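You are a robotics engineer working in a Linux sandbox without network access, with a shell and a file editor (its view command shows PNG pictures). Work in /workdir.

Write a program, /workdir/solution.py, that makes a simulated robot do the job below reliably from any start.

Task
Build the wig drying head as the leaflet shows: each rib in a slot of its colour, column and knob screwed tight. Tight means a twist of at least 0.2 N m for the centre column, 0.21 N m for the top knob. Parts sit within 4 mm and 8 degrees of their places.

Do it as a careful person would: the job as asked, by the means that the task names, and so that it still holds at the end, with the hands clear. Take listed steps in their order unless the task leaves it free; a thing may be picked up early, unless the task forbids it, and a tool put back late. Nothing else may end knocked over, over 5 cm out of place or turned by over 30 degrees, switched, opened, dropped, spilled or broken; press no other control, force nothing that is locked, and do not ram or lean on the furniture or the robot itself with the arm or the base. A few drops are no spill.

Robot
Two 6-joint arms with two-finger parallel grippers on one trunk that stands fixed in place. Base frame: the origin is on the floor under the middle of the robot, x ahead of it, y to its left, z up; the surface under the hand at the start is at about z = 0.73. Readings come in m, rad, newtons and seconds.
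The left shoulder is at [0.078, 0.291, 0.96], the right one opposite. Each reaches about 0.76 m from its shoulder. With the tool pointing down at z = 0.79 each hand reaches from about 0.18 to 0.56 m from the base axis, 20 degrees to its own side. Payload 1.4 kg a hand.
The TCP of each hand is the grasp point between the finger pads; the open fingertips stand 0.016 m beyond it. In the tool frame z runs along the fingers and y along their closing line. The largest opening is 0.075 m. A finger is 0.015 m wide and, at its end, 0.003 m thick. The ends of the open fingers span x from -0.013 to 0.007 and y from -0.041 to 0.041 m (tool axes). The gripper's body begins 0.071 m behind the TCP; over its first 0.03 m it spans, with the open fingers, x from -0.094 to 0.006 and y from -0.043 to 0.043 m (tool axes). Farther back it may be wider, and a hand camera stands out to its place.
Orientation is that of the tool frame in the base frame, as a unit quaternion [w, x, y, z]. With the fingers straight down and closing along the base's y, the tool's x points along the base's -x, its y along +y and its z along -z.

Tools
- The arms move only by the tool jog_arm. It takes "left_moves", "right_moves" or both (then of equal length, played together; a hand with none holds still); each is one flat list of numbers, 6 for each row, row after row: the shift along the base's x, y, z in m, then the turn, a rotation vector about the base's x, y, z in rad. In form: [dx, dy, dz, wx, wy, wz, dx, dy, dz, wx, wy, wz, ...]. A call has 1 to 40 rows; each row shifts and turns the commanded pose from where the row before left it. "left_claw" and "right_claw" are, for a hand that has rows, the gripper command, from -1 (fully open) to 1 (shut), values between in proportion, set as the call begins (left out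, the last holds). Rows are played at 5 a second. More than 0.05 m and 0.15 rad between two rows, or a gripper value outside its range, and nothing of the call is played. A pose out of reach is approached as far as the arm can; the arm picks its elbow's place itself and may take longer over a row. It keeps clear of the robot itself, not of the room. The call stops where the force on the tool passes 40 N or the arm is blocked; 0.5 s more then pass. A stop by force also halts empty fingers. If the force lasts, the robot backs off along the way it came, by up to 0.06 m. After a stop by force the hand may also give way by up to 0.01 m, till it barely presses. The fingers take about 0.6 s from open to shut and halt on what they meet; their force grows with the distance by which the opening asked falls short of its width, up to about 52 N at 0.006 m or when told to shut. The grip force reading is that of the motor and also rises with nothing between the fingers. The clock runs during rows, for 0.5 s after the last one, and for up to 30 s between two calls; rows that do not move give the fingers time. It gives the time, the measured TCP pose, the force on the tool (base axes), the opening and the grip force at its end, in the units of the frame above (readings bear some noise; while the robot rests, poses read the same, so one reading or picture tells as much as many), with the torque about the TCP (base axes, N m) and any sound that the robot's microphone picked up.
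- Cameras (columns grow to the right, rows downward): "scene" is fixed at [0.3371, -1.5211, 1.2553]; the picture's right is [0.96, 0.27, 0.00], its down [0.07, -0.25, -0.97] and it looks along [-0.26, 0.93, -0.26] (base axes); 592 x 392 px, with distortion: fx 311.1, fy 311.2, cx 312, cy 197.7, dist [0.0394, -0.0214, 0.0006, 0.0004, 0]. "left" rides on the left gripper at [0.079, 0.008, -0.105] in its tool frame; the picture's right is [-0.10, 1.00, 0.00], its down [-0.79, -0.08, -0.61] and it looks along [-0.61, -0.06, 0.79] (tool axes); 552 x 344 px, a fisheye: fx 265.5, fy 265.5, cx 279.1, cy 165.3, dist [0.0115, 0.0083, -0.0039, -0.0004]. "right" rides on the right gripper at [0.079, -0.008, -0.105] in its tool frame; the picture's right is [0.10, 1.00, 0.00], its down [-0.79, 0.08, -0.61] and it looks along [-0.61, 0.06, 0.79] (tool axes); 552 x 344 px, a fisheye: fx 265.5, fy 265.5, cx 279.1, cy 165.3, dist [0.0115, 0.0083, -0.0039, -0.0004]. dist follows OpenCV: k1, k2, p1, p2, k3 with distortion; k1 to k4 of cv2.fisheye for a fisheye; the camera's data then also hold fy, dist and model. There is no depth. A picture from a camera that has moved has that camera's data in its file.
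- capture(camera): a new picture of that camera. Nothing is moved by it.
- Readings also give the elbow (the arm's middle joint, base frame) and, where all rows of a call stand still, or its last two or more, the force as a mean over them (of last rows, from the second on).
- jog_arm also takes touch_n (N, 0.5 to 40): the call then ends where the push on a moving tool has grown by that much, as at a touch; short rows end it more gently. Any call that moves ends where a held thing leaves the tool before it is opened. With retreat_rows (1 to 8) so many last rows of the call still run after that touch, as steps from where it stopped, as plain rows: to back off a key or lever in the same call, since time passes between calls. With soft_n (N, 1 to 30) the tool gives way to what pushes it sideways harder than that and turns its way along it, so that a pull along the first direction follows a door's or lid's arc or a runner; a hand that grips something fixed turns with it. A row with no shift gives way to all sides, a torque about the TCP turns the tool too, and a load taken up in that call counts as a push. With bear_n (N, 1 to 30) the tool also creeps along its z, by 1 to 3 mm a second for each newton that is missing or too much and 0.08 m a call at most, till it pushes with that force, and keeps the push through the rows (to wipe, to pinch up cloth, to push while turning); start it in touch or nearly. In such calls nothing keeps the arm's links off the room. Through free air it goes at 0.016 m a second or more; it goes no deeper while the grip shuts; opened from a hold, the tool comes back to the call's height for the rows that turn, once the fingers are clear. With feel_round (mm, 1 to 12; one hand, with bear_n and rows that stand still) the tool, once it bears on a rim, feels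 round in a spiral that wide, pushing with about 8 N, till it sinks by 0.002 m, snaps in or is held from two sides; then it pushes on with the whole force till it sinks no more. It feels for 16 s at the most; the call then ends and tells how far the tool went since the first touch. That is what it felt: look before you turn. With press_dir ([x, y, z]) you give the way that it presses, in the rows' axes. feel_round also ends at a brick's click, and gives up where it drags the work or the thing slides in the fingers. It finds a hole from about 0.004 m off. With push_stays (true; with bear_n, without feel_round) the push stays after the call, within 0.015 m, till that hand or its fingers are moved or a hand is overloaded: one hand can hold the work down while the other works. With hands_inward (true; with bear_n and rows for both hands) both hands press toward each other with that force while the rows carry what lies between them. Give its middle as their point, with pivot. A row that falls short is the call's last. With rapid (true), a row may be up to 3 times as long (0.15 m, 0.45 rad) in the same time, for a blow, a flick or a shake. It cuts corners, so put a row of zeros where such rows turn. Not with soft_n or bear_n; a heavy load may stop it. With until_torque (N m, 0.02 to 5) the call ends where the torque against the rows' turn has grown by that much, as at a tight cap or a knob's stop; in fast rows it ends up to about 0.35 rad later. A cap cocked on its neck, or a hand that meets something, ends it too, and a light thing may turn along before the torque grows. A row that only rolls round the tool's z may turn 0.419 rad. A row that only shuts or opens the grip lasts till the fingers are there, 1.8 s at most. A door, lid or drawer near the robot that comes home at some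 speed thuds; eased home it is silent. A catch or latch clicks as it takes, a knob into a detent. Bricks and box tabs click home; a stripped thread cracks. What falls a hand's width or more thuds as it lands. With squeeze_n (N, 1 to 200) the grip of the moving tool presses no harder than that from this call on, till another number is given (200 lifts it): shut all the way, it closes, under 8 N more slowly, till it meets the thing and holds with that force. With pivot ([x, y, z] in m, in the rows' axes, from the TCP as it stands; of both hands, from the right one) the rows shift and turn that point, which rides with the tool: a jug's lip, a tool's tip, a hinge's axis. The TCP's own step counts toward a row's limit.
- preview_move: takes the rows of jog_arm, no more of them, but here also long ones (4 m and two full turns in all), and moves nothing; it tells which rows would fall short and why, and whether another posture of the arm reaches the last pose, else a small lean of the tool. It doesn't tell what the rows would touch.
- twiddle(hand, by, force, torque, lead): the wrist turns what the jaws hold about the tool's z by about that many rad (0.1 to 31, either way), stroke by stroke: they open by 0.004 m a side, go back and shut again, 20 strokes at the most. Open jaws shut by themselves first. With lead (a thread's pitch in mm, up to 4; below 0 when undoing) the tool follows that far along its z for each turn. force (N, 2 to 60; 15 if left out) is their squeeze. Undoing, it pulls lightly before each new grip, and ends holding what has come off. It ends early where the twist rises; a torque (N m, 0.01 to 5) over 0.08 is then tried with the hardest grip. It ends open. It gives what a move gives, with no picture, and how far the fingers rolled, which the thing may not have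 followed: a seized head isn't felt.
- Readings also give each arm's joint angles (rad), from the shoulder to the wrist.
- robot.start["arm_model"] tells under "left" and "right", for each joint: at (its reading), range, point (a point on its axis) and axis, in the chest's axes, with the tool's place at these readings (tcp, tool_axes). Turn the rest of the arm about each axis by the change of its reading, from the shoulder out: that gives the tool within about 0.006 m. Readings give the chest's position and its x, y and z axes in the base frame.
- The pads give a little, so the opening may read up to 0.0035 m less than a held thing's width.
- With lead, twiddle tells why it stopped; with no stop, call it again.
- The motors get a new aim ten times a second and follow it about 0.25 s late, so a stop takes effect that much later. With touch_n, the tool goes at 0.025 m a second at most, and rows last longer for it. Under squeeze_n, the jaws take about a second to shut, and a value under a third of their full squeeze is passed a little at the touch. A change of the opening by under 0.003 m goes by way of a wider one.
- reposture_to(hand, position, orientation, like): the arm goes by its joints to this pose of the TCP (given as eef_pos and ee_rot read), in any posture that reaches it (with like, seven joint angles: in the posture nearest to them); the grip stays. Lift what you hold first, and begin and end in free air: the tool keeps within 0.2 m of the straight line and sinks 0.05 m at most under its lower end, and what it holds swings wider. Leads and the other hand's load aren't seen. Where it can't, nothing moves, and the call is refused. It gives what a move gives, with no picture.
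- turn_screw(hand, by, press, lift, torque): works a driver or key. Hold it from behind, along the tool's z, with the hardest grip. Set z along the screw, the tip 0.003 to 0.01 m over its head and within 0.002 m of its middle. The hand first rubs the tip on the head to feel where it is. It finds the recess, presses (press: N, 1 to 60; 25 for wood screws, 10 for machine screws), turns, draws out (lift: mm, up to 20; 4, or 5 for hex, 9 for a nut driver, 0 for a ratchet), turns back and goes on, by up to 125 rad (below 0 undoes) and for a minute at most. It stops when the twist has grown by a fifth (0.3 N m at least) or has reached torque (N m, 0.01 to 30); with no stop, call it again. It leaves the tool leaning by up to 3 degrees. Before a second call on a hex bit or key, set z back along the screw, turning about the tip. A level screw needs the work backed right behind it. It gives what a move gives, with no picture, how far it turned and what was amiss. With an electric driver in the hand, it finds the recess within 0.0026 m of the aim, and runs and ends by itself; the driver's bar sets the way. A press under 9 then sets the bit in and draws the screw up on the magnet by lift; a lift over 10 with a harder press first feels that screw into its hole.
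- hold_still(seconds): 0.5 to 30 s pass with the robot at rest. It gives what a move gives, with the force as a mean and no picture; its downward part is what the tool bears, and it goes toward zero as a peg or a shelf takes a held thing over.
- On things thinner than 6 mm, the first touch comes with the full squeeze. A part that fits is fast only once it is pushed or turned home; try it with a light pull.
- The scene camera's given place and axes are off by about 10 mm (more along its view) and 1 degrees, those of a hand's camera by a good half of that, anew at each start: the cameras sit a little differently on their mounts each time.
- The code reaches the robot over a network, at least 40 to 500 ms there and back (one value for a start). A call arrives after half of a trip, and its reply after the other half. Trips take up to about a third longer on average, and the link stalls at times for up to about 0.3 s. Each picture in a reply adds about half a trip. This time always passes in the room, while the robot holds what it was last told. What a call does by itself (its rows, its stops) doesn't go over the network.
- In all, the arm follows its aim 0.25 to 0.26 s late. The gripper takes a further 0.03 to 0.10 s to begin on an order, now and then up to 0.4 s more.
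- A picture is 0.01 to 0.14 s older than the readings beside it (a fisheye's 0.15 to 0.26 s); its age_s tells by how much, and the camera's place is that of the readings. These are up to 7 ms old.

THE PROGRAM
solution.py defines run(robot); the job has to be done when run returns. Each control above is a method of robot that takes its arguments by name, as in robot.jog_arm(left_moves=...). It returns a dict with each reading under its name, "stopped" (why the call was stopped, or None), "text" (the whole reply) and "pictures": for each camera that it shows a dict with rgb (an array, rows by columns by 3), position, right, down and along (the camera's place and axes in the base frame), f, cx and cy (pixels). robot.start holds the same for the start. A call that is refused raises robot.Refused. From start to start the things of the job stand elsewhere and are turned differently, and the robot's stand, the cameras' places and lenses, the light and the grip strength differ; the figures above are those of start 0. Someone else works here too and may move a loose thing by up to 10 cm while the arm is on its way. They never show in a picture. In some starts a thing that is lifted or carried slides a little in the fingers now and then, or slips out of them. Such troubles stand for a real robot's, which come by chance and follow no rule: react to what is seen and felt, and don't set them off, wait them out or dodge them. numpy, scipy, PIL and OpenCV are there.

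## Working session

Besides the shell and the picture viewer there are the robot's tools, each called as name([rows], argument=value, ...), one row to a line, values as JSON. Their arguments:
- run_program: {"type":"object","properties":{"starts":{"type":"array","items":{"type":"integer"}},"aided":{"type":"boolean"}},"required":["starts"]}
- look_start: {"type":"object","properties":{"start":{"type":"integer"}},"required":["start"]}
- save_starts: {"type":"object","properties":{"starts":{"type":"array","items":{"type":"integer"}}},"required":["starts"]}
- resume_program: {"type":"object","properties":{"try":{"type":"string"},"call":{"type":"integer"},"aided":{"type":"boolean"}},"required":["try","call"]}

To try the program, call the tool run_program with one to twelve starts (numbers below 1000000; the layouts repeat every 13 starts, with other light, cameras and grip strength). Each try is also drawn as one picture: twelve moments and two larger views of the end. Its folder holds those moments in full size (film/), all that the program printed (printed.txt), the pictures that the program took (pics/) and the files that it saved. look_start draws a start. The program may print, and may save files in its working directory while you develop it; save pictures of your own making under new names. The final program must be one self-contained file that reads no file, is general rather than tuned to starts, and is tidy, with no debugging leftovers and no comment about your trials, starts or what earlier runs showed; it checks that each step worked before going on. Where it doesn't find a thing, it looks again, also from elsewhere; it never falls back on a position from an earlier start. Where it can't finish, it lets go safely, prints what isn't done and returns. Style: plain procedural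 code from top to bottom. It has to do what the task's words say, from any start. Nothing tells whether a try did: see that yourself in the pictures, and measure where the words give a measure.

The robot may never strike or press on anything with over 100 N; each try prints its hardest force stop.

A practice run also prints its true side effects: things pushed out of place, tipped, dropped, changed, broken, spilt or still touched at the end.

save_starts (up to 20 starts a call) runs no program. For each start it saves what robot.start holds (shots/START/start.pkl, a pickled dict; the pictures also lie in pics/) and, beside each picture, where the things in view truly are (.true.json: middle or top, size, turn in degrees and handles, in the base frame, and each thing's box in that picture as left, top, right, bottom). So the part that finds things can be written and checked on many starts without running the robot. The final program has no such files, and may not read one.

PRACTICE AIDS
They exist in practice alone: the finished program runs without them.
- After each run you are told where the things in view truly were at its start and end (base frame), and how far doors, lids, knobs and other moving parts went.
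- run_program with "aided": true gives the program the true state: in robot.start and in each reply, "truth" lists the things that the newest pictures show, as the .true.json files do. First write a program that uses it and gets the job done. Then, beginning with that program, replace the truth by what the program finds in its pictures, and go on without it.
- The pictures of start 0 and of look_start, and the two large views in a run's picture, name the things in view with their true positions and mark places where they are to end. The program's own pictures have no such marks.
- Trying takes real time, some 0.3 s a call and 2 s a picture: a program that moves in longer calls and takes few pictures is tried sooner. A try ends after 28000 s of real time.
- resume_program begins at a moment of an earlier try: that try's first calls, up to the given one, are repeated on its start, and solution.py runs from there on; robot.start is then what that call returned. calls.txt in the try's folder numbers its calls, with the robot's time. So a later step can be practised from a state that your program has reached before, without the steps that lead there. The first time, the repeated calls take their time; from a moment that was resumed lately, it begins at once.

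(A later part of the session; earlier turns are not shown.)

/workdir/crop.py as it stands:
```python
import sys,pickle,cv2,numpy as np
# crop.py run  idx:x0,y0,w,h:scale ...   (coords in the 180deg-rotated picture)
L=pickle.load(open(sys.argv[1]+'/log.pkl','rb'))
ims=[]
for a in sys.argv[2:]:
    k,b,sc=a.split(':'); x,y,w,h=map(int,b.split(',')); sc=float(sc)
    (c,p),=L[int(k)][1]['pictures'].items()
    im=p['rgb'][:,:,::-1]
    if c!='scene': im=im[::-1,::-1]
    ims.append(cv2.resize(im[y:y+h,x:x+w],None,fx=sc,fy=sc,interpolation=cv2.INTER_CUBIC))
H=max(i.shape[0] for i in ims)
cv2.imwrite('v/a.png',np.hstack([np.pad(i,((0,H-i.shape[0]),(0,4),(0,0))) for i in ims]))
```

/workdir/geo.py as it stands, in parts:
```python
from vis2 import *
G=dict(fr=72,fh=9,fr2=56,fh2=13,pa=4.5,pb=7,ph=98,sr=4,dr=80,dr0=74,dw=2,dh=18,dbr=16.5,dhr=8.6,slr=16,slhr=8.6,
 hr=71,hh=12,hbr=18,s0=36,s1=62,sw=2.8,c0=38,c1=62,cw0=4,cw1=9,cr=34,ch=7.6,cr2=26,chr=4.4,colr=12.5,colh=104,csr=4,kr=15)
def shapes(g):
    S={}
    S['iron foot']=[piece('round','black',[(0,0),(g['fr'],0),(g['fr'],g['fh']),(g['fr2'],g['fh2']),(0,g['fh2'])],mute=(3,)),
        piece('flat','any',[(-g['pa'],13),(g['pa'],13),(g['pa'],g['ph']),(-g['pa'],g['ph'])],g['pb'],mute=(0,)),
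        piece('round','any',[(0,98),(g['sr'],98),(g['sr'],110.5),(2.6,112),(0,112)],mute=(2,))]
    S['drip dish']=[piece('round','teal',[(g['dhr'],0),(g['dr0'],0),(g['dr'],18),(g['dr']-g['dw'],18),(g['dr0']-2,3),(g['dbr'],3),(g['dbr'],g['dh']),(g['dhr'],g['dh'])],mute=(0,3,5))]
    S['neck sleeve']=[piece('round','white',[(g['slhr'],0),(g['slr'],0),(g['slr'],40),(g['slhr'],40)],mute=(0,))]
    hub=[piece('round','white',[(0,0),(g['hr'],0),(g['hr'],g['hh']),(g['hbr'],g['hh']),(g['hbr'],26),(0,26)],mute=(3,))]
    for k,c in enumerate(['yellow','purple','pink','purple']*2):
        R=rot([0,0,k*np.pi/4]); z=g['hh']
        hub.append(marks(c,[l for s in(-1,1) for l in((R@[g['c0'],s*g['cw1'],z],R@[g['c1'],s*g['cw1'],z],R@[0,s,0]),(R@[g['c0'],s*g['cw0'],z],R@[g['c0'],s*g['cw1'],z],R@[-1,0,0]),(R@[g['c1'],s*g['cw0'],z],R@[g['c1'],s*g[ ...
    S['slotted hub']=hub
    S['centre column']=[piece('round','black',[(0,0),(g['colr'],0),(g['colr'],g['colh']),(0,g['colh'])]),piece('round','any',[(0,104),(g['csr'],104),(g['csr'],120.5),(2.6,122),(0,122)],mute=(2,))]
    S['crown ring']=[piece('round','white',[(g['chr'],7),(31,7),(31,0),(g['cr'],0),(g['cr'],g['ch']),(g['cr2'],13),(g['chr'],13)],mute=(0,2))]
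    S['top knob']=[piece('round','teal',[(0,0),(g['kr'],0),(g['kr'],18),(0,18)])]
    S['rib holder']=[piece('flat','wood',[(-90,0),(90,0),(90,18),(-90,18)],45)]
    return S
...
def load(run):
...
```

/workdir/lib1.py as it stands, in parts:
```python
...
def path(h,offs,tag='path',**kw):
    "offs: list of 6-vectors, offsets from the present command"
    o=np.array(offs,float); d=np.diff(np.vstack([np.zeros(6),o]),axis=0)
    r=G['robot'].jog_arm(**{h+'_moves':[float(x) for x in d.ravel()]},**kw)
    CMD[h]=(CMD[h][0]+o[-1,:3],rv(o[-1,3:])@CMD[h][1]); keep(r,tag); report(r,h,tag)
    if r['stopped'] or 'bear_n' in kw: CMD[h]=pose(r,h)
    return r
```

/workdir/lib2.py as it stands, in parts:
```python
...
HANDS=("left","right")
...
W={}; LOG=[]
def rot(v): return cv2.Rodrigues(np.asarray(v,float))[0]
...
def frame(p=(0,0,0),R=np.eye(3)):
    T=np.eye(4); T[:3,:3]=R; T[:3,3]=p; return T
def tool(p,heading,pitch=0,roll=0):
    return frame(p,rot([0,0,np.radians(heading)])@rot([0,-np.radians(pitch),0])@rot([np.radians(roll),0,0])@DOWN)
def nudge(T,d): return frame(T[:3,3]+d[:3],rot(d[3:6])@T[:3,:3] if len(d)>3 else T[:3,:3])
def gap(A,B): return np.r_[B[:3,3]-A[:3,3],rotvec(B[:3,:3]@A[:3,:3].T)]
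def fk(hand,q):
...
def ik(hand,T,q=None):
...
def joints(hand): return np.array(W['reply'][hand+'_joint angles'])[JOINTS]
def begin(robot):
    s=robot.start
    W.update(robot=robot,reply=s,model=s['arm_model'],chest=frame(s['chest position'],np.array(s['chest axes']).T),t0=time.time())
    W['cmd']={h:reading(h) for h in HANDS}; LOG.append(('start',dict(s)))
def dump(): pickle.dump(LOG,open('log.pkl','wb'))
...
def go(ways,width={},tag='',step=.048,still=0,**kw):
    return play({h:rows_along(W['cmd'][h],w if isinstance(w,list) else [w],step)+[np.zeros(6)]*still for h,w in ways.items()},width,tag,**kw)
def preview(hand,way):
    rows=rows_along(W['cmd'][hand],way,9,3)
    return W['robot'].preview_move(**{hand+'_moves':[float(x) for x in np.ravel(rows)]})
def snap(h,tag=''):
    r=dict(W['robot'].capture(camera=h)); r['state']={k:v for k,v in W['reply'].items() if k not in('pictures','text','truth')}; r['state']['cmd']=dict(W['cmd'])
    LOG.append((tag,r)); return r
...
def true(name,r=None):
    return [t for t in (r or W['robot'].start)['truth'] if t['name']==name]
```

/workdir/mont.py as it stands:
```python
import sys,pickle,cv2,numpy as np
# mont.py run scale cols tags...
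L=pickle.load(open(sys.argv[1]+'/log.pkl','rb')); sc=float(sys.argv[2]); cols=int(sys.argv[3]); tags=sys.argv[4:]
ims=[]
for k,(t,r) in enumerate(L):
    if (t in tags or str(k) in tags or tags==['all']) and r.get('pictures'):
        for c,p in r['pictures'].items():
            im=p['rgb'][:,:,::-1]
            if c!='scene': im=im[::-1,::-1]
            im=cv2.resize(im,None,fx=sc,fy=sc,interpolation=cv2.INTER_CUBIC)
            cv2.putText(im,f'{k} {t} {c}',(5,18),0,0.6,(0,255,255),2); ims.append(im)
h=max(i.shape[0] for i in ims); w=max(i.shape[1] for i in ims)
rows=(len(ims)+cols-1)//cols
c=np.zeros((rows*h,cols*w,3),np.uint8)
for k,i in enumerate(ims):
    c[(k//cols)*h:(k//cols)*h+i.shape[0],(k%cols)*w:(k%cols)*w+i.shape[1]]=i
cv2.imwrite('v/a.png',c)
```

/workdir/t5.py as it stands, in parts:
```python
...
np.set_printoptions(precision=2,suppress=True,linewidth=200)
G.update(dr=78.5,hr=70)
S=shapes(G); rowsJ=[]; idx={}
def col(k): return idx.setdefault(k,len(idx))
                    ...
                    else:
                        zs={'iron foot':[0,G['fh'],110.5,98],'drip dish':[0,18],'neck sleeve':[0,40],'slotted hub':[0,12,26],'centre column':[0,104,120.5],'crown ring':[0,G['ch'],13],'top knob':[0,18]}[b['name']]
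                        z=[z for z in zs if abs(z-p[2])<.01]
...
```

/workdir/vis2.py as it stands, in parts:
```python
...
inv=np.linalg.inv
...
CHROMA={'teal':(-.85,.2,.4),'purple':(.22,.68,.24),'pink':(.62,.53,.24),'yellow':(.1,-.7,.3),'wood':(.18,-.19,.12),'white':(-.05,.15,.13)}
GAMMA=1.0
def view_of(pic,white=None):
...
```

```bash
cd /workdir && paste /tmp/g1.txt /tmp/g2.txt | awk -F'\t' '{printf "%-60s %s\n",$1,$2}'
```

```text
median miss 0.10893862436012314                              median miss 0.10274387950902017
('any',) -0.06 +-0.12                                        ('any',) -0.06 +-0.12
('black',) -0.22 +-0.09                                      ('black',) 0.03 +-0.09
('pink',) 0.05 +-0.10                                        ('pink',) 0.06 +-0.10
('purple',) 0.03 +-0.08                                      ('purple',) 0.05 +-0.09
('teal',) -0.11 +-0.16                                       ('teal',) -0.01 +-0.17
('white',) 0.02 +-0.11                                       ('white',) -0.02 +-0.11
('wood',) 0.15 +-0.13                                        ('wood',) 0.22 +-0.13
('yellow',) 0.12 +-0.09                                      ('yellow',) 0.20 +-0.10
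('centre column', 'r12.5 z0.0 dr') -0.25 +-0.24              ('centre column', 'r12.5 z0.0 dr') -0.29 +-0.25
('centre column', 'r12.5 z0.0 dz') 0.30 +-0.36               ('centre column', 'r12.5 z0.0 dz') 0.18 +-0.37
('centre column', 'r12.5 z104.0 dr') -0.12 +-0.12            ('centre column', 'r12.5 z104.0 dr') -0.17 +-0.12
('centre column', 'r12.5 z104.0 dz') -0.17 +-0.23            ('centre column', 'r12.5 z104.0 dz') -0.23 +-0.23
('centre column', 'r4.0 z104.0 dr') -0.64 +-0.42             ('centre column', 'r4.0 z104.0 dr') -0.58 +-0.45
('centre column', 'r4.0 z104.0 dz') 0.63 +-0.42              ('centre column', 'r4.0 z104.0 dz') 0.96 +-0.43
('centre column', 'wall r12.5') -0.15 +-0.11                 ('centre column', 'wall r12.5') -0.17 +-0.11
('centre column', 'wall r2.6') 0.57 +-0.52                   ('centre column', 'wall r2.6') 0.58 +-0.52
('centre column', 'wall r4.0') -0.01 +-0.17                  ('centre column', 'wall r4.0') -0.02 +-0.19
('crown ring', 'r26.0 z13.0 dr') 2.89 +-0.32                 ('crown ring', 'r26.0 z13.0 dr') 2.87 +-0.32
('crown ring', 'r26.0 z13.0 dz') -0.28 +-0.34                ('crown ring', 'r26.0 z13.0 dz') -0.22 +-0.34
('crown ring', 'r34.0 z0.0 dr') -0.07 +-0.50                 ('crown ring', 'r34.0 z0.0 dr') 0.17 +-0.49
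('crown ring', 'r34.0 z0.0 dz') -0.52 +-0.50                 ('crown ring', 'r34.0 z0.0 dz') -0.52 +-0.50
('crown ring', 'r34.0 z7.6 dr') -0.11 +-0.19                 ('crown ring', 'r34.0 z7.6 dr') -0.19 +-0.19
('crown ring', 'r34.0 z7.6 dz') -0.16 +-0.29                 ('crown ring', 'r34.0 z7.6 dz') 0.02 +-0.29
('crown ring', 'r4.4 z13.0 dr') -0.05 +-0.35                 ('crown ring', 'r4.4 z13.0 dr') 0.11 +-0.36
('crown ring', 'r4.4 z13.0 dz') -0.67 +-0.45                 ('crown ring', 'r4.4 z13.0 dz') -0.63 +-0.47
('crown ring', 'wall r34.0') -0.46 +-0.31                    ('crown ring', 'wall r34.0') -0.50 +-0.32
('drip dish', 'r16.5 z18.0 dr') 0.21 +-0.20                  ('drip dish', 'r16.5 z18.0 dr') 0.09 +-0.20
('drip dish', 'r16.5 z18.0 dz') -0.46 +-0.46                 ('drip dish', 'r16.5 z18.0 dz') -0.44 +-0.47
('drip dish', 'r74.0 z0.0 dr') -1.83 +-0.61                  ('drip dish', 'r74.0 z0.0 dr') -1.63 +-0.69
('drip dish', 'r74.0 z0.0 dz') 1.17 +-0.61                   ('drip dish', 'r74.0 z0.0 dz') 0.99 +-0.73
('drip dish', 'r78.5 z18.0 dr') -0.92 +-0.28                 ('drip dish', 'r78.5 z18.0 dr') 0.58 +-0.34
('drip dish', 'r78.5 z18.0 dz') -0.66 +-0.39                 ('drip dish', 'r78.5 z18.0 dz') -1.37 +-0.44
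('drip dish', 'r8.6 z18.0 dr') -0.23 +-0.18                  ('drip dish', 'r8.6 z18.0 dr') 0.13 +-0.18
('drip dish', 'r8.6 z18.0 dz') 0.36 +-0.39                   ('drip dish', 'r8.6 z18.0 dz') 0.23 +-0.41
('drip dish', 'wall r78.1') -0.39 +-0.64                     ('drip dish', 'wall r78.1') 0.76 +-0.86
('holder', 'x') -0.24 +-0.21                                 ('holder', 'x') -0.30 +-0.22
('holder', 'y') 0.07 +-0.18                                  ('holder', 'y') 0.01 +-0.18
('holder', 'z0') 0.61 +-0.23                                 ('holder', 'z0') 0.37 +-0.24
('holder', 'z1') -0.49 +-0.24                                ('holder', 'z1') -0.35 +-0.24
('iron foot', 'r4.0 z98.0 dr') 0.83 +-0.37                   ('iron foot', 'r4.0 z98.0 dr') 0.82 +-0.40
('iron foot', 'r4.0 z98.0 dz') 0.71 +-0.44                   ('iron foot', 'r4.0 z98.0 dz') 0.70 +-0.45
('iron foot', 'r72.0 z0.0 dr') -0.04 +-0.17                  ('iron foot', 'r72.0 z0.0 dr') -0.12 +-0.17
('iron foot', 'r72.0 z0.0 dz') -0.20 +-0.25                  ('iron foot', 'r72.0 z0.0 dz') -0.36 +-0.25
('iron foot', 'r72.0 z9.0 dr') -0.14 +-0.11                  ('iron foot', 'r72.0 z9.0 dr') -0.27 +-0.12
('iron foot', 'r72.0 z9.0 dz') 0.45 +-0.17                   ('iron foot', 'r72.0 z9.0 dz') 0.54 +-0.17
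('iron foot', 'wall r2.6') 0.75 +-0.45                       ('iron foot', 'wall r2.6') 0.69 +-0.44
('iron foot', 'wall r4.0') -0.03 +-0.17                      ('iron foot', 'wall r4.0') 0.05 +-0.16
('iron foot', 'wall r4.5') -0.56 +-0.78                      ('iron foot', 'wall r4.5') -0.57 +-0.78
('iron foot', 'wall r5.3') -1.05 +-0.67                      ('iron foot', 'wall r5.3') -0.93 +-0.67
('iron foot', 'wall r7.2') -1.01 +-0.99                      ('iron foot', 'wall r7.2') -1.04 +-0.90
('iron foot', 'wall r72.0') 0.13 +-0.15                      ('iron foot', 'wall r72.0') 0.05 +-0.15
('mark', 'end38') 0.11 +-0.13                                ('mark', 'end38') 0.02 +-0.13
('mark', 'end62') -0.17 +-0.13                               ('mark', 'end62') -0.07 +-0.14
('mark', 'side') -0.13 +-0.11                                ('mark', 'side') -0.02 +-0.11
('neck sleeve', 'r16.0 z0.0 dz') -0.25 +-0.98                ('neck sleeve', 'r16.0 z0.0 dz') -0.32 +-0.96
('neck sleeve', 'wall r16.0') -0.18 +-0.63                   ('neck sleeve', 'wall r16.0') -0.15 +-0.61
('post', 'x') -0.02 +-0.12                                   ('post', 'x') 0.01 +-0.12
('post', 'y') -0.04 +-0.12                                   ('post', 'y') 0.06 +-0.12
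('post', 'z') 0.35 +-0.26                                    ('post', 'z') 0.34 +-0.26
('slotted hub', 'r18.0 z26.0 dr') -0.19 +-0.14               ('slotted hub', 'r18.0 z26.0 dr') -0.27 +-0.14
('slotted hub', 'r18.0 z26.0 dz') -0.54 +-0.22               ('slotted hub', 'r18.0 z26.0 dz') -0.45 +-0.22
('slotted hub', 'r70.0 z0.0 dr') 0.41 +-0.22                 ('slotted hub', 'r70.0 z0.0 dr') 0.39 +-0.22
('slotted hub', 'r70.0 z0.0 dz') -0.77 +-0.30                ('slotted hub', 'r70.0 z0.0 dz') -1.08 +-0.31
('slotted hub', 'r70.0 z12.0 dr') 1.00 +-0.11                ('slotted hub', 'r70.0 z12.0 dr') 0.90 +-0.11
('slotted hub', 'r70.0 z12.0 dz') -0.20 +-0.16               ('slotted hub', 'r70.0 z12.0 dz') -0.12 +-0.16
('slotted hub', 'wall r70.0') 0.81 +-0.18                    ('slotted hub', 'wall r70.0') 0.75 +-0.18
('top knob', 'r15.0 z0.0 dz') 0.18 +-0.93                    ('top knob', 'r15.0 z0.0 dz') -0.02 +-0.94
('top knob', 'wall r15.0') -0.18 +-0.69                      ('top knob', 'wall r15.0') 0.03 +-0.71
```

```bash
cd /workdir && python crop.py runs/009_start2 17:170,180,200,164:5 11:420,260,132,84:5 && cp v/a.png v/b.png && python crop.py runs/003_start0 89:140,260,190,84:6 37:200,170,150,130:5
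```

```text
(no output)
```

View /workdir/v/b.png

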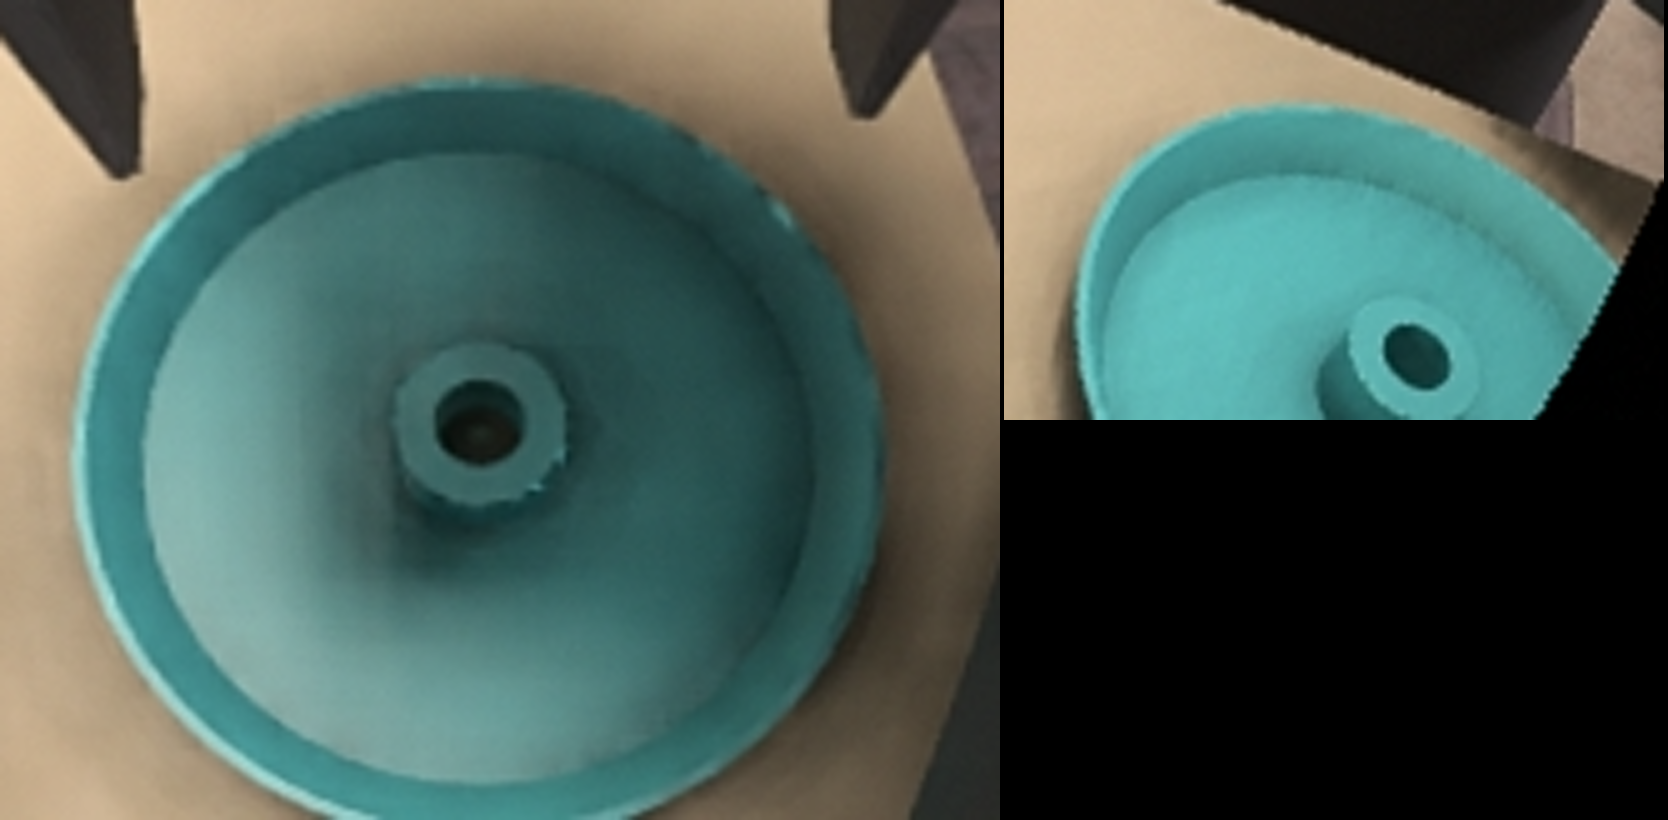

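View /workdir/v/a.png

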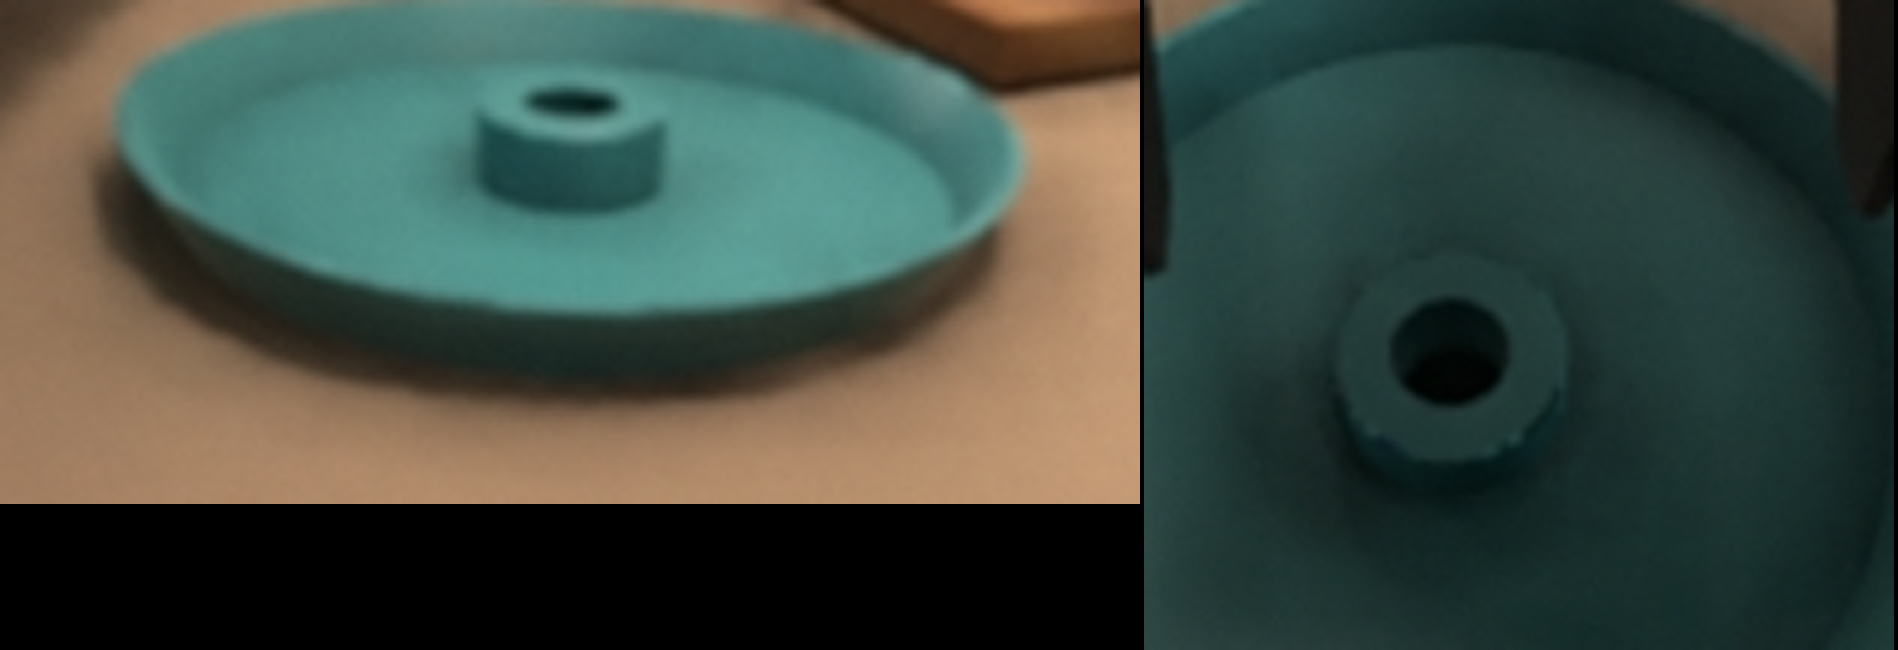

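```bash
cd /workdir && sed -i 's/^GAMMA=1.0/GAMMA=2.2/' vis2.py && python - <<'E'
g=open('geo.py').read()
g=g.replace("[(g['dhr'],0),(g['dr0'],0),(g['dr'],18),(g['dr']-g['dw'],18),(g['dr0']-2,3)","[(g['dhr'],0),(g['dr0'],0),(g['dr'],16),(g['dr']-g['dw'],16),(g['dr0']-2,3)").replace("dr=80,dr0=74","dr=79.5,dr0=70").replace("cr2=26","cr2=28.9").replace("fh=9,","fh=9.5,").replace('dhr=8.6,slr','dhr=8.7,slr')
open('geo.py','w').write(g)
t=open('t5.py').read().replace("G.update(dr=78.5,hr=70)\n","").replace("'drip dish':[0,18]","'drip dish':[0,16,18]"); open('t5.py','w').write(t)
E
(python t5.py 2.2 | grep -E "dish|median|hub|crown") & python t4.py > /tmp/t4.txt; wait; grep -v rep_ /tmp/t4.txt | cut -c1-130 | tail -34
cat > t6.py <<'E'
from geo import *
from scipy.optimize import least_squares
np.set_printoptions(precision=1,suppress=True,linewidth=200)
D=pickle.load(open('t4.pkl','rb'))
def setup(run):
    s=pickle.load(open('runs/%s/log.pkl'%run,'rb'))[0][1]; W.update(model=s['arm_model'],chest=frame(s['chest position'],np.array(s['chest axes']).T))
for run in('009_start1','009_start2','009_start3'):
    setup(run)
    for h in HANDS:
        d=[x for x in D if x[0]==run and x[1]==h and x[2] in('cal',) and x[7][:3].max()<.002]
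        for name,use in(('joints',[0]),('tool',[1]),('both',[0,1])):
            def res(z,raw=False):
                out=[]
                for _,_,_,q,R,C,M,sd,cmd in d:
                    T,J=fk(h,q); P=nudge(R,J@z[:6]*(0 in use))@frame(z[6:9]*(1 in use),rot(z[9:12]*(1 in use)))
                    e=gap(P,C@inv(M)); out.append(np.r_[e[:3]*1e3,np.degrees(e[3:])*5])
                return np.array(out) if raw else np.r_[np.ravel(out),z[:6]/.1,z[6:9]/.005,z[9:]/.1]
            r=least_squares(res,np.zeros(12),loss='soft_l1'); e=res(r.x,True)
            print(run,h,name,'rms mm',np.sqrt((e[:,:3]**2).mean(0)),'deg',np.round(np.sqrt((e[:,3:]**2).mean(0))/5,2).tolist(),'q',np.degrees(r.x[:6]),'tool',r.x[6:9]*1e3,np.degrees(r.x[9:]))
E
python t6.py
```

```text
median miss 0.10037503794759023
('crown ring', 'r28.9 z13.0 dr') 0.12 +-0.27
('crown ring', 'r28.9 z13.0 dz') -0.15 +-0.32
('crown ring', 'r34.0 z0.0 dr') 0.17 +-0.47
('crown ring', 'r34.0 z0.0 dz') -0.59 +-0.49
('crown ring', 'r34.0 z7.6 dr') -0.22 +-0.21
('crown ring', 'r34.0 z7.6 dz') -0.03 +-0.30
('crown ring', 'r4.4 z13.0 dr') 0.02 +-0.37
('crown ring', 'r4.4 z13.0 dz') -0.63 +-0.47
('crown ring', 'wall r34.0') -0.47 +-0.32
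('drip dish', 'r16.5 z18.0 dr') 0.04 +-0.19
('drip dish', 'r16.5 z18.0 dz') -0.62 +-0.42
('drip dish', 'r70.0 z0.0 dz') -0.31 +-0.89
('drip dish', 'r79.5 z16.0 dr') 0.23 +-0.26
('drip dish', 'r79.5 z16.0 dz') 0.03 +-0.32
('drip dish', 'r8.7 z18.0 dr') 0.12 +-0.16
('drip dish', 'r8.7 z18.0 dz') 0.06 +-0.38
('slotted hub', 'r18.0 z26.0 dr') -0.24 +-0.14
('slotted hub', 'r18.0 z26.0 dz') -0.41 +-0.21
('slotted hub', 'r71.0 z0.0 dr') -0.41 +-0.22
('slotted hub', 'r71.0 z0.0 dz') -0.96 +-0.31
('slotted hub', 'r71.0 z12.0 dr') -0.06 +-0.11
('slotted hub', 'r71.0 z12.0 dz') -0.07 +-0.16
('slotted hub', 'wall r71.0') -0.20 +-0.18
18 cal [-1.5 -0.4  6.3] [ 0.7 -1.6  3. ] sd [0.5 0.4 0.6] ['0.50', '0.34', '0.58', '0.64'] 0.59s
21 cal [-0.  2.  0.] [ 2.4 -0.8  1.7] sd [0.4 0.4 0.4] ['0.67', '0.46', '0.23', '0.57', '0.35', '0.75', '0.51'] 1.30s
009_start2 left mount [-2.  -1.8  3.8] [ 0.3 -0.1 -0. ] sd [0.1 0.2 0.4] told mount [ 0.1 -0.6 -0.6 -0.5  1.1 -2.3]
2 cal [ 0.   4.4 -0.6] [0.8 2.2 0.3] sd [0.6 0.4 0.6] ['0.70', '0.43', '0.41', '0.39'] 1.07s
5 cal [ 0.6  6.3 -4.4] [ 0.8  2.3 -0. ] sd [0.7 0.3 0.6] ['0.77', '0.35', '0.41', '0.76'] 0.89s
8 cal [-0.1  4.  -0.7] [0.8 2.5 0.3] sd [0.5 0.5 0.6] ['0.75', '0.37', '0.41', '0.69', '0.61'] 1.04s
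11 cal [-0.8  3.1 -0.7] [0.7 2.6 0. ] sd [0.5 0.5 0.5] ['0.78', '0.62', '0.31', '0.28'] 0.82s
14 cal [ 2.   7.6 -1.8] [0.6 2.1 0.3] sd [0.5 0.4 0.5] ['0.72', '0.48', '0.41', '0.75', '0.45'] 0.94s
17 cal [ 3.7  5.3 -0. ] [1.  1.9 0.6] sd [1.  0.7 0.6] ['0.86', '0.72', '0.19', '0.57'] 0.85s
20 cal [ 0.1  2.9 -1.8] [1.  2.2 0.1] sd [0.7 0.6 0.6] ['0.71', '0.59', '0.32', '0.40'] 0.85s
009_start2 right mount [4.9 1.9 5.6] [-0.1 -0.  -0.1] sd [0.2 0.1 0.3] told mount [ 0.   0.6  0.  -2.1 -1.5  1.1]
3 cal [3.  0.6 0.7] [-1.5  0.3  3.5] sd [0.4 0.5 0.5] ['0.72', '0.28', '0.52', '0.35', '0.75', '0.61'] 1.30s
6 cal [ 2.8 -1.2  0.6] [-2.6 -0.1  2.5] sd [0.4 0.5 0.7] ['0.75', '0.35', '0.42', '0.36', '0.72', '0.54'] 1.13s
9 cal [3.2 2.5 1.3] [-1.9 -0.3  3.3] sd [0.4 0.3 0.5] ['0.70', '0.50', '0.22', '0.48', '0.30', '0.73', '0.61'] 1.28s
12 cal [ 2.4 -3.   0.5] [-1.1  0.4  3.3] sd [0.7 0.7 0.6] ['0.67', '0.51', '0.75'] 0.85s
15 cal [3.  4.2 1.7] [-1.8 -0.6  3.6] sd [0.7 0.5 0.8] ['0.70', '0.55', '0.49', '0.62'] 0.92s
18 cal [-0.7  2.1  0.1] [-1.   0.7  0.6] sd [2.9 6.5 5.1] ['0.32'] 0.20s
21 cal [4.3 0.5 0.4] [-1.   0.4  3.5] sd [0.4 0.4 0.4] ['0.74', '0.40', '0.57', '0.35', '0.74', '0.63', '0.51'] 1.23s
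009_start3 left mount [-0.5  2.5  4.5] [-0.3 -0.1  0.1] sd [0.1 0.1 0.1] told mount [ 0.2 -0.6 -0.9  1.1 -1.7 -3.1]
2 cal [ 4.1 -0.2  0.9] [ 2.2 -1.4 -3.2] sd [0.7 0.5 0.7] ['0.70', '0.33', '0.72', '0.39'] 1.00s
5 cal [1.5 1.5 0.6] [ 3.  -2.  -2.1] sd [0.9 0.3 0.8] ['0.76', '0.28', '0.39', '0.76'] 0.80s
8 cal [ 2.5 -3.   0.8] [ 2.1 -1.8 -3.5] sd [0.6 0.4 0.5] ['0.78', '0.30', '0.38', '0.67'] 0.86s
11 cal [ 1.8 -4.3 -0.4] [ 2.  -2.1 -3.4] sd [0.5 0.5 0.6] ['0.69', '0.56', '0.29', '0.37'] 0.84s
14 cal [2.1 1.7 1.1] [ 2.7 -1.6 -3.1] sd [0.6 0.4 0.6] ['0.74', '0.36', '0.37', '0.69', '0.43'] 0.98s
17 cal [ 5.8 -1.1 -1.7] [ 1.3 -1.9 -3.5] sd [0.8 0.7 0.7] ['0.77', '0.50', '0.17', '0.01', '0.51'] 0.81s
20 cal [ 4.4  1.6 -2.5] [-0.4 -1.6 -3.5] sd [1.1 0.7 0.8] ['0.45', '0.54', '0.07', '0.09'] 0.83s
009_start3 right mount [ 9.1 -0.1 -5.8] [-0.  -0.4 -0.1] sd [1.3 0.4 1.5] told mount [-0.5  0.5 -0.2 -2.1 -3.1  0.9]
3 cal [ 1.1 -2.8  0.5] [ 0.5  1.9 -3.4] sd [0.4 0.6 0.4] ['0.78', '0.26', '0.59', '0.42', '0.79', '0.69'] 1.15s
6 cal [-0.9 -2.2 -2.4] [ 1.3  2.4 -2.5] sd [0.5 0.5 0.6] ['0.71', '0.52', '0.45', '0.79', '0.51'] 1.22s
9 cal [-2.  -1.7  0.5] [-0.1  2.6 -3.2] sd [0.5 0.4 0.6] ['0.85', '0.47', '0.38', '0.55', '0.45'] 0.87s
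12 cal [ 2.7 -4.9 -0.2] [ 0.5  1.1 -3.5] sd [0.5 0.6 0.5] ['0.68', '0.60', '0.44', '0.78'] 0.71s
15 cal [-2.2 -3.2  0.3] [-0.7  2.6 -3.3] sd [0.7 0.5 0.8] ['0.82', '0.53', '0.57', '0.67'] 0.82s
18 cal [-1.   1.7 -1.4] [ 2.2  1.7 -2.7] sd [0.8 0.4 0.6] ['0.83', '0.54', '0.39', '0.76'] 0.55s
21 cal [ 1.5 -2.5  1. ] [-0.2  1.4 -3.7] sd [0.5 0.4 0.4] ['0.74', '0.34', '0.32', '0.64', '0.43', '0.78', '0.39'] 1.15s
009_start1 left joints rms mm [3.  5.  4.2] deg [0.14, 0.23, 0.11] q [-0.7  2.2 -1.9  1.9  0.6  1.7] tool [0. 0. 0.] [0. 0. 0.]
009_start1 left tool rms mm [4.6 1.8 1. ] deg [1.06, 0.79, 0.09] q [0. 0. 0. 0. 0. 0.] tool [0.2 5.7 7.2] [ 0.1  1.8 -2.6]
009_start1 left both rms mm [1.5 1.4 1.1] deg [0.12, 0.13, 0.12] q [-0.4  0.6 -0.4  1.9  0.4  0.8] tool [-6.8  3.6  6.6] [-0.2  0.2 -1.2]
009_start1 right joints rms mm [0.9 1.1 2.1] deg [0.39, 0.12, 0.18] q [-0.3 -1.8  2.2 -2.  -2.  -2.2] tool [0. 0. 0.] [0. 0. 0.]
009_start1 right tool rms mm [1.2 2.3 2. ] deg [0.7, 1.5, 0.26] q [0. 0. 0. 0. 0. 0.] tool [-1.2  1.1 -3. ] [-1.7 -1.6 -1.9]
009_start1 right both rms mm [1.1 0.7 2.2] deg [0.09, 0.07, 0.17] q [-0.3 -2.5  3.  -2.6 -1.7  0.1] tool [-1.1 -1.5  1.7] [-0.4  0.5 -2.3]
009_start2 left joints rms mm [1.8 2.3 2.6] deg [0.27, 0.29, 0.2] q [-0.8  1.4 -2.1  2.9 -0.6 -0.4] tool [0. 0. 0.] [0. 0. 0.]
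009_start2 left tool rms mm [3.2 1.7 1.1] deg [1.12, 0.76, 0.16] q [0. 0. 0. 0. 0. 0.] tool [3.  3.8 0.4] [ 1.2  1.8 -0.6]
009_start2 left both rms mm [1.6 1.6 1.5] deg [0.13, 0.19, 0.14] q [-0.5  0.7 -0.9  2.1 -0.3 -0.1] tool [-2.1  2.8  0.2] [ 0.5  0.3 -0.1]
009_start2 right joints rms mm [1.7 1.7 0.8] deg [0.42, 0.15, 0.1] q [ 0.7  1.  -1.8  1.4  1.  -2.9] tool [0. 0. 0.] [0. 0. 0.]
009_start2 right tool rms mm [0.8 0.6 0.7] deg [0.52, 0.58, 0.14] q [0. 0. 0. 0. 0. 0.] tool [-3.5 -1.8 -0.2] [ 0.6  0.9 -3.5]
009_start2 right both rms mm [0.7 0.5 0.8] deg [0.09, 0.07, 0.08] q [ 0.6  0.2 -0.1 -0.   1.2 -1.8] tool [-3.4 -1.  -1.3] [-0.3  0.6 -1.2]
009_start3 left joints rms mm [1.4 1.7 1.6] deg [0.78, 0.2, 0.17] q [ 1.   0.  -0.1 -0.2  2.2 -2.8] tool [0. 0. 0.] [0. 0. 0.]
009_start3 left tool rms mm [1.6 1.9 1.2] deg [1.0, 0.81, 0.34] q [0. 0. 0. 0. 0. 0.] tool [-2.6  2.2  0.8] [-1.5  0.   3.8]
009_start3 left both rms mm [0.7 1.3 1. ] deg [0.79, 0.16, 0.17] q [ 1.1 -0.3  0.7 -0.6  2.3 -0.8] tool [-3.3  2.4 -0.4] [ 0.1 -0.1  2. ]
009_start3 right joints rms mm [2.5 1.9 1.1] deg [0.35, 0.25, 0.19] q [-0.6  1.3 -2.1  2.4 -0.4  2.8] tool [0. 0. 0.] [0. 0. 0.]
009_start3 right tool rms mm [2.5 2.2 1. ] deg [0.66, 0.55, 0.11] q [0. 0. 0. 0. 0. 0.] tool [ 1.  -1.4 -0.3] [-0.6  1.5  3.5]
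009_start3 right both rms mm [0.6 1.7 1.4] deg [0.15, 0.15, 0.16] q [-0.5  0.9 -0.5  0.9  0.1  1.6] tool [-3.3  0.4 -4.2] [-0.6  0.3  1.4]
```

```bash
cd /workdir && cat lib2.py > solution.py && cat >> solution.py <<'E'
def run(robot):
    begin(robot); rng=np.random.default_rng(0); out=[]
    import os
    print(os.getcwd(),os.path.exists('/workdir/lib2.py'))
    t0=time.time()
    def ask(kind,T):
        r=preview('left',[T]); out.append((kind,W['cmd']['left'],T,joints('right'),r['text']))
    def sample(kind,n,lo,hi,pitch):
        k=0
        while k<n:
            p=rng.uniform(lo,hi); radial=np.degrees(np.arctan2(p[1]-.3,p[0]-.06))
            T=tool(p,radial+rng.uniform(-110,110),rng.uniform(*pitch)); A=W['cmd']['left']; d=gap(A,T); q=joints('left'); ok=True
            for s in np.linspace(.2,1,5):
                q,m=ik('left',nudge(A,d*s),q); ok&=m>.03
                if not ok: break
            if ok: ask(kind,T); k+=1
    go({'right':tool([.3,-.45,1.0],-20,10),'left':tool([.36,.27,.92],-10,10)},still=2)
    sample('body',260,[.1,-.05,.74],[.32,.52,.98],(-10,50))
    go({'right':tool([.36,-.03,.97],70,50),'left':tool([.36,.2,.97],-60,30)},still=2)
    sample('arm',120,[.28,-.08,.88],[.44,.08,1.04],(0,70))
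    print(time.time()-t0)
    pickle.dump(out,open('prev.pkl','wb')); robot.capture(camera='scene'); snap('left'); snap('right'); dump()
E
python - <<'E'
import pickle,json,glob
for k in range(13):
    s=pickle.load(open('/workdir/shots/%d/start.pkl'%k,'rb'))
    T={}
    for f in glob.glob('/workdir/shots/%d/**/*.true.json'%k,recursive=True):
        j=json.load(open(f)); j=j if isinstance(j,list) else j.get('things',j)
        for t in j: T[t['name'],tuple(t.get('centre',t.get('middle',[0])))]=t
    print(k,s['chest position'],[(n,c,t['yaw']) for (n,c),t in T.items() if 'rib' not in n and n not in('drip dish','iron foot','slotted hub','neck sleeve','top knob','centre column','crown ring')],sorted({t['foot_top_z'][0] for t in T.values()}))
E
```

```text
0 [0.0, 0.0001, 0.9599] [] [0.73, 0.736]
1 [0.0, -0.0001, 0.96] [] [0.73, 0.736]
2 [-0.0001, -0.0002, 0.9599] [] [0.73, 0.736]
3 [0.0, 0.0001, 0.9602] [] [0.73, 0.736]
4 [0.0, -0.0, 0.9601] [] [0.73, 0.736]
5 [-0.0001, 0.0001, 0.96] [] [0.73, 0.736]
6 [-0.0002, -0.0002, 0.9601] [] [0.73, 0.736]
7 [-0.0002, -0.0, 0.96] [] [0.73, 0.736]
8 [0.0, -0.0002, 0.9599] [] [0.73, 0.736]
9 [-0.0003, 0.0002, 0.9599] [] [0.73, 0.736]
10 [0.0002, 0.0, 0.96] [] [0.73, 0.736]
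11 [0.0001, -0.0, 0.96] [] [0.73, 0.736]
12 [-0.0, 0.0001, 0.96] [] [0.73, 0.736]
```

run_program(starts=[0], aided=true)

```text
start 0: the program ran to its end; ended at 88 s after 385 calls; force stops 0; side effects: none; picture: runs/010_start0/film.png
truly, at the start (base frame, m): iron foot middle [0.476, 0.07, 0.786], turned -19.0 degrees; drip dish middle [0.254, 0.158, 0.739], turned -55.0 degrees; neck sleeve middle [0.234, 0.305, 0.75], turned -81.0 degrees; slotted hub middle [0.471, -0.155, 0.743], turned -39.0 degrees; narrow rib middle [0.359, 0.293, 0.8], turned 20.0 degrees; medium rib middle [0.332, 0.379, 0.8], turned 20.0 degrees; wide rib middle [0.352, 0.339, 0.8], turned 20.0 degrees; medium rib middle [0.379, 0.252, 0.8], turned 20.0 degrees; narrow rib middle [0.721, -0.094, 0.8], turned 43.0 degrees; medium rib middle [0.693, -0.058, 0.8], turned 43.0 degrees; wide rib middle [0.789, -0.153, 0.8], turned 43.0 degrees; medium rib middle [0.755, -0.124, 0.8], turned 43.0 degrees; crown ring middle [0.66, -0.273, 0.736], turned -22.0 degrees; centre column middle [0.519, -0.297, 0.791], turned -68.0 degrees; top knob middle [0.177, 0.419, 0.739], turned -21.0 degrees; rib holder middle [0.358, 0.317, 0.739], turned -70.0 degrees
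truly, at the end (base frame, m): iron foot middle [0.476, 0.07, 0.786], turned -19.0 degrees; drip dish middle [0.254, 0.158, 0.739], turned -55.0 degrees; neck sleeve middle [0.234, 0.305, 0.75], turned -81.0 degrees; slotted hub middle [0.471, -0.155, 0.743], turned -39.0 degrees; narrow rib middle [0.359, 0.293, 0.8], turned 20.0 degrees; medium rib middle [0.332, 0.379, 0.8], turned 20.0 degrees; wide rib middle [0.352, 0.339, 0.8], turned 20.0 degrees; medium rib middle [0.379, 0.252, 0.8], turned 20.0 degrees; narrow rib middle [0.721, -0.094, 0.8], turned 43.0 degrees; medium rib middle [0.693, -0.058, 0.8], turned 43.0 degrees; wide rib middle [0.789, -0.153, 0.8], turned 43.0 degrees; medium rib middle [0.755, -0.124, 0.8], turned 43.0 degrees; crown ring middle [0.66, -0.273, 0.736], turned -22.0 degrees; centre column middle [0.519, -0.297, 0.791], turned -68.0 degrees; top knob middle [0.177, 0.419, 0.739], turned -21.0 degrees; rib holder middle [0.358, 0.317, 0.739], turned -70.0 degrees
/workdir/runs/010_start0 True
1  r t 2.5 w3 [0.2963, -0.4489, 1.0017] d [-3.7  1.1  1.7] [-0.4  0.2  0.1] op 0.075
1  l t 2.5 w3 [0.3642, 0.2697, 0.9237] d [ 4.2 -0.3  3.7] [ 0.2 -0.6  0.2] op 0.0752
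2  r t 60.1 w108 [0.3574, -0.0338, 0.9704] d [-2.6 -3.8  0.4] [-0.7  0.5 -0.7] op 0.075
2  l t 60.1 w108 [0.3607, 0.2011, 0.9659] d [ 0.7  1.1 -4.1] [0.2 0.5 0.5] op 0.0752
157.96896123886108
```

```bash
cd /workdir && python - <<'E'
import pickle,re,collections
P=pickle.load(open('runs/010_start0/prev.pkl','rb'))
for kind in('body','arm'):
    c=collections.Counter(re.sub(r'[-\d.]+','#',p[4])[:150] for p in P if p[0]==kind); print(kind,c.most_common(8))
print([p[4] for p in P if 'body' in p[4]][:3]); print([p[4] for p in P if 'other' in p[4]][:3])
E
python mont.py runs/010_start0 1.5 2 3 4 5; ls runs/010_start0/film; python -c "
import cv2
im=cv2.imread('/workdir/runs/010_start0/film.png'); print(im.shape)"
```

```text
body [('every row is in reach', 171), ("left hand would fall short: row # (row #: the arm would meet the robot's body; short by # m and # rad; no clear posture reaches the last pose from her", 88), ("left hand would fall short: row # (row #: the arm would meet the robot's body; short by # m and # rad; another posture of the arm reaches the last pos", 1)]
arm [('every row is in reach', 62), ('left hand would fall short: row # (row #: the arm would meet the other arm; short by # m and # rad; no clear posture reaches the last pose from here; ', 50), ('left hand would fall short: row # (row #: the arm would meet the other arm; short by # m and # rad; no clear posture reaches the last pose from here)', 7), ('left hand would fall short: row # (row #: the arm would meet the other arm; short by # m and # rad; another posture of the arm reaches the last pose)', 1)]
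["left hand would fall short: row 1 (row 1: the arm would meet the robot's body; short by 0.021 m and 0.035 rad; no clear posture reaches the last pose from here; it does with the tool turned by [-0.244, -0.07, -0.07] rad about the base axes)", "left hand would fall short: row 1 (row 1: the arm would meet the robot's body; short by 0.027 m and 0.07 rad; no clear posture reaches the last pose from here; it does with the tool turned by [-0.07, 0.244, 0.0] rad about the base axes)", "left hand would fall short: row 1 (row 1: the arm would meet the robot's body; short by 0.046 m and 0.087 rad; no clear posture reaches the last pose from here)"]
["left hand would fall short: row 1 (row 1: the arm would meet the robot's body; short by 0.056 m and 0.262 rad; another posture of the arm reaches the last pose)", 'left hand would fall short: row 1 (row 1: the arm would meet the other arm; short by 0.035 m and 0.384 rad; no clear posture reaches the last pose from here; it does with the tool turned by [-0.244, -0.07, -0.07] rad about the base axes)', 'left hand would fall short: row 1 (row 1: the arm would meet the other arm; short by 0.068 m and 0.524 rad; no clear posture reaches the last pose from here; it does with the tool turned by [0.262, -0.07, 0.0] rad about the base axes)']
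00_0s.png
01_10s.png
02_16s.png
03_26s.png
04_36s.png
05_41s.png
06_52s.png
07_60s.png
08_71s.png
09_81s.png
10_87s.png
11_88s.png
(1000, 1280, 3)
```

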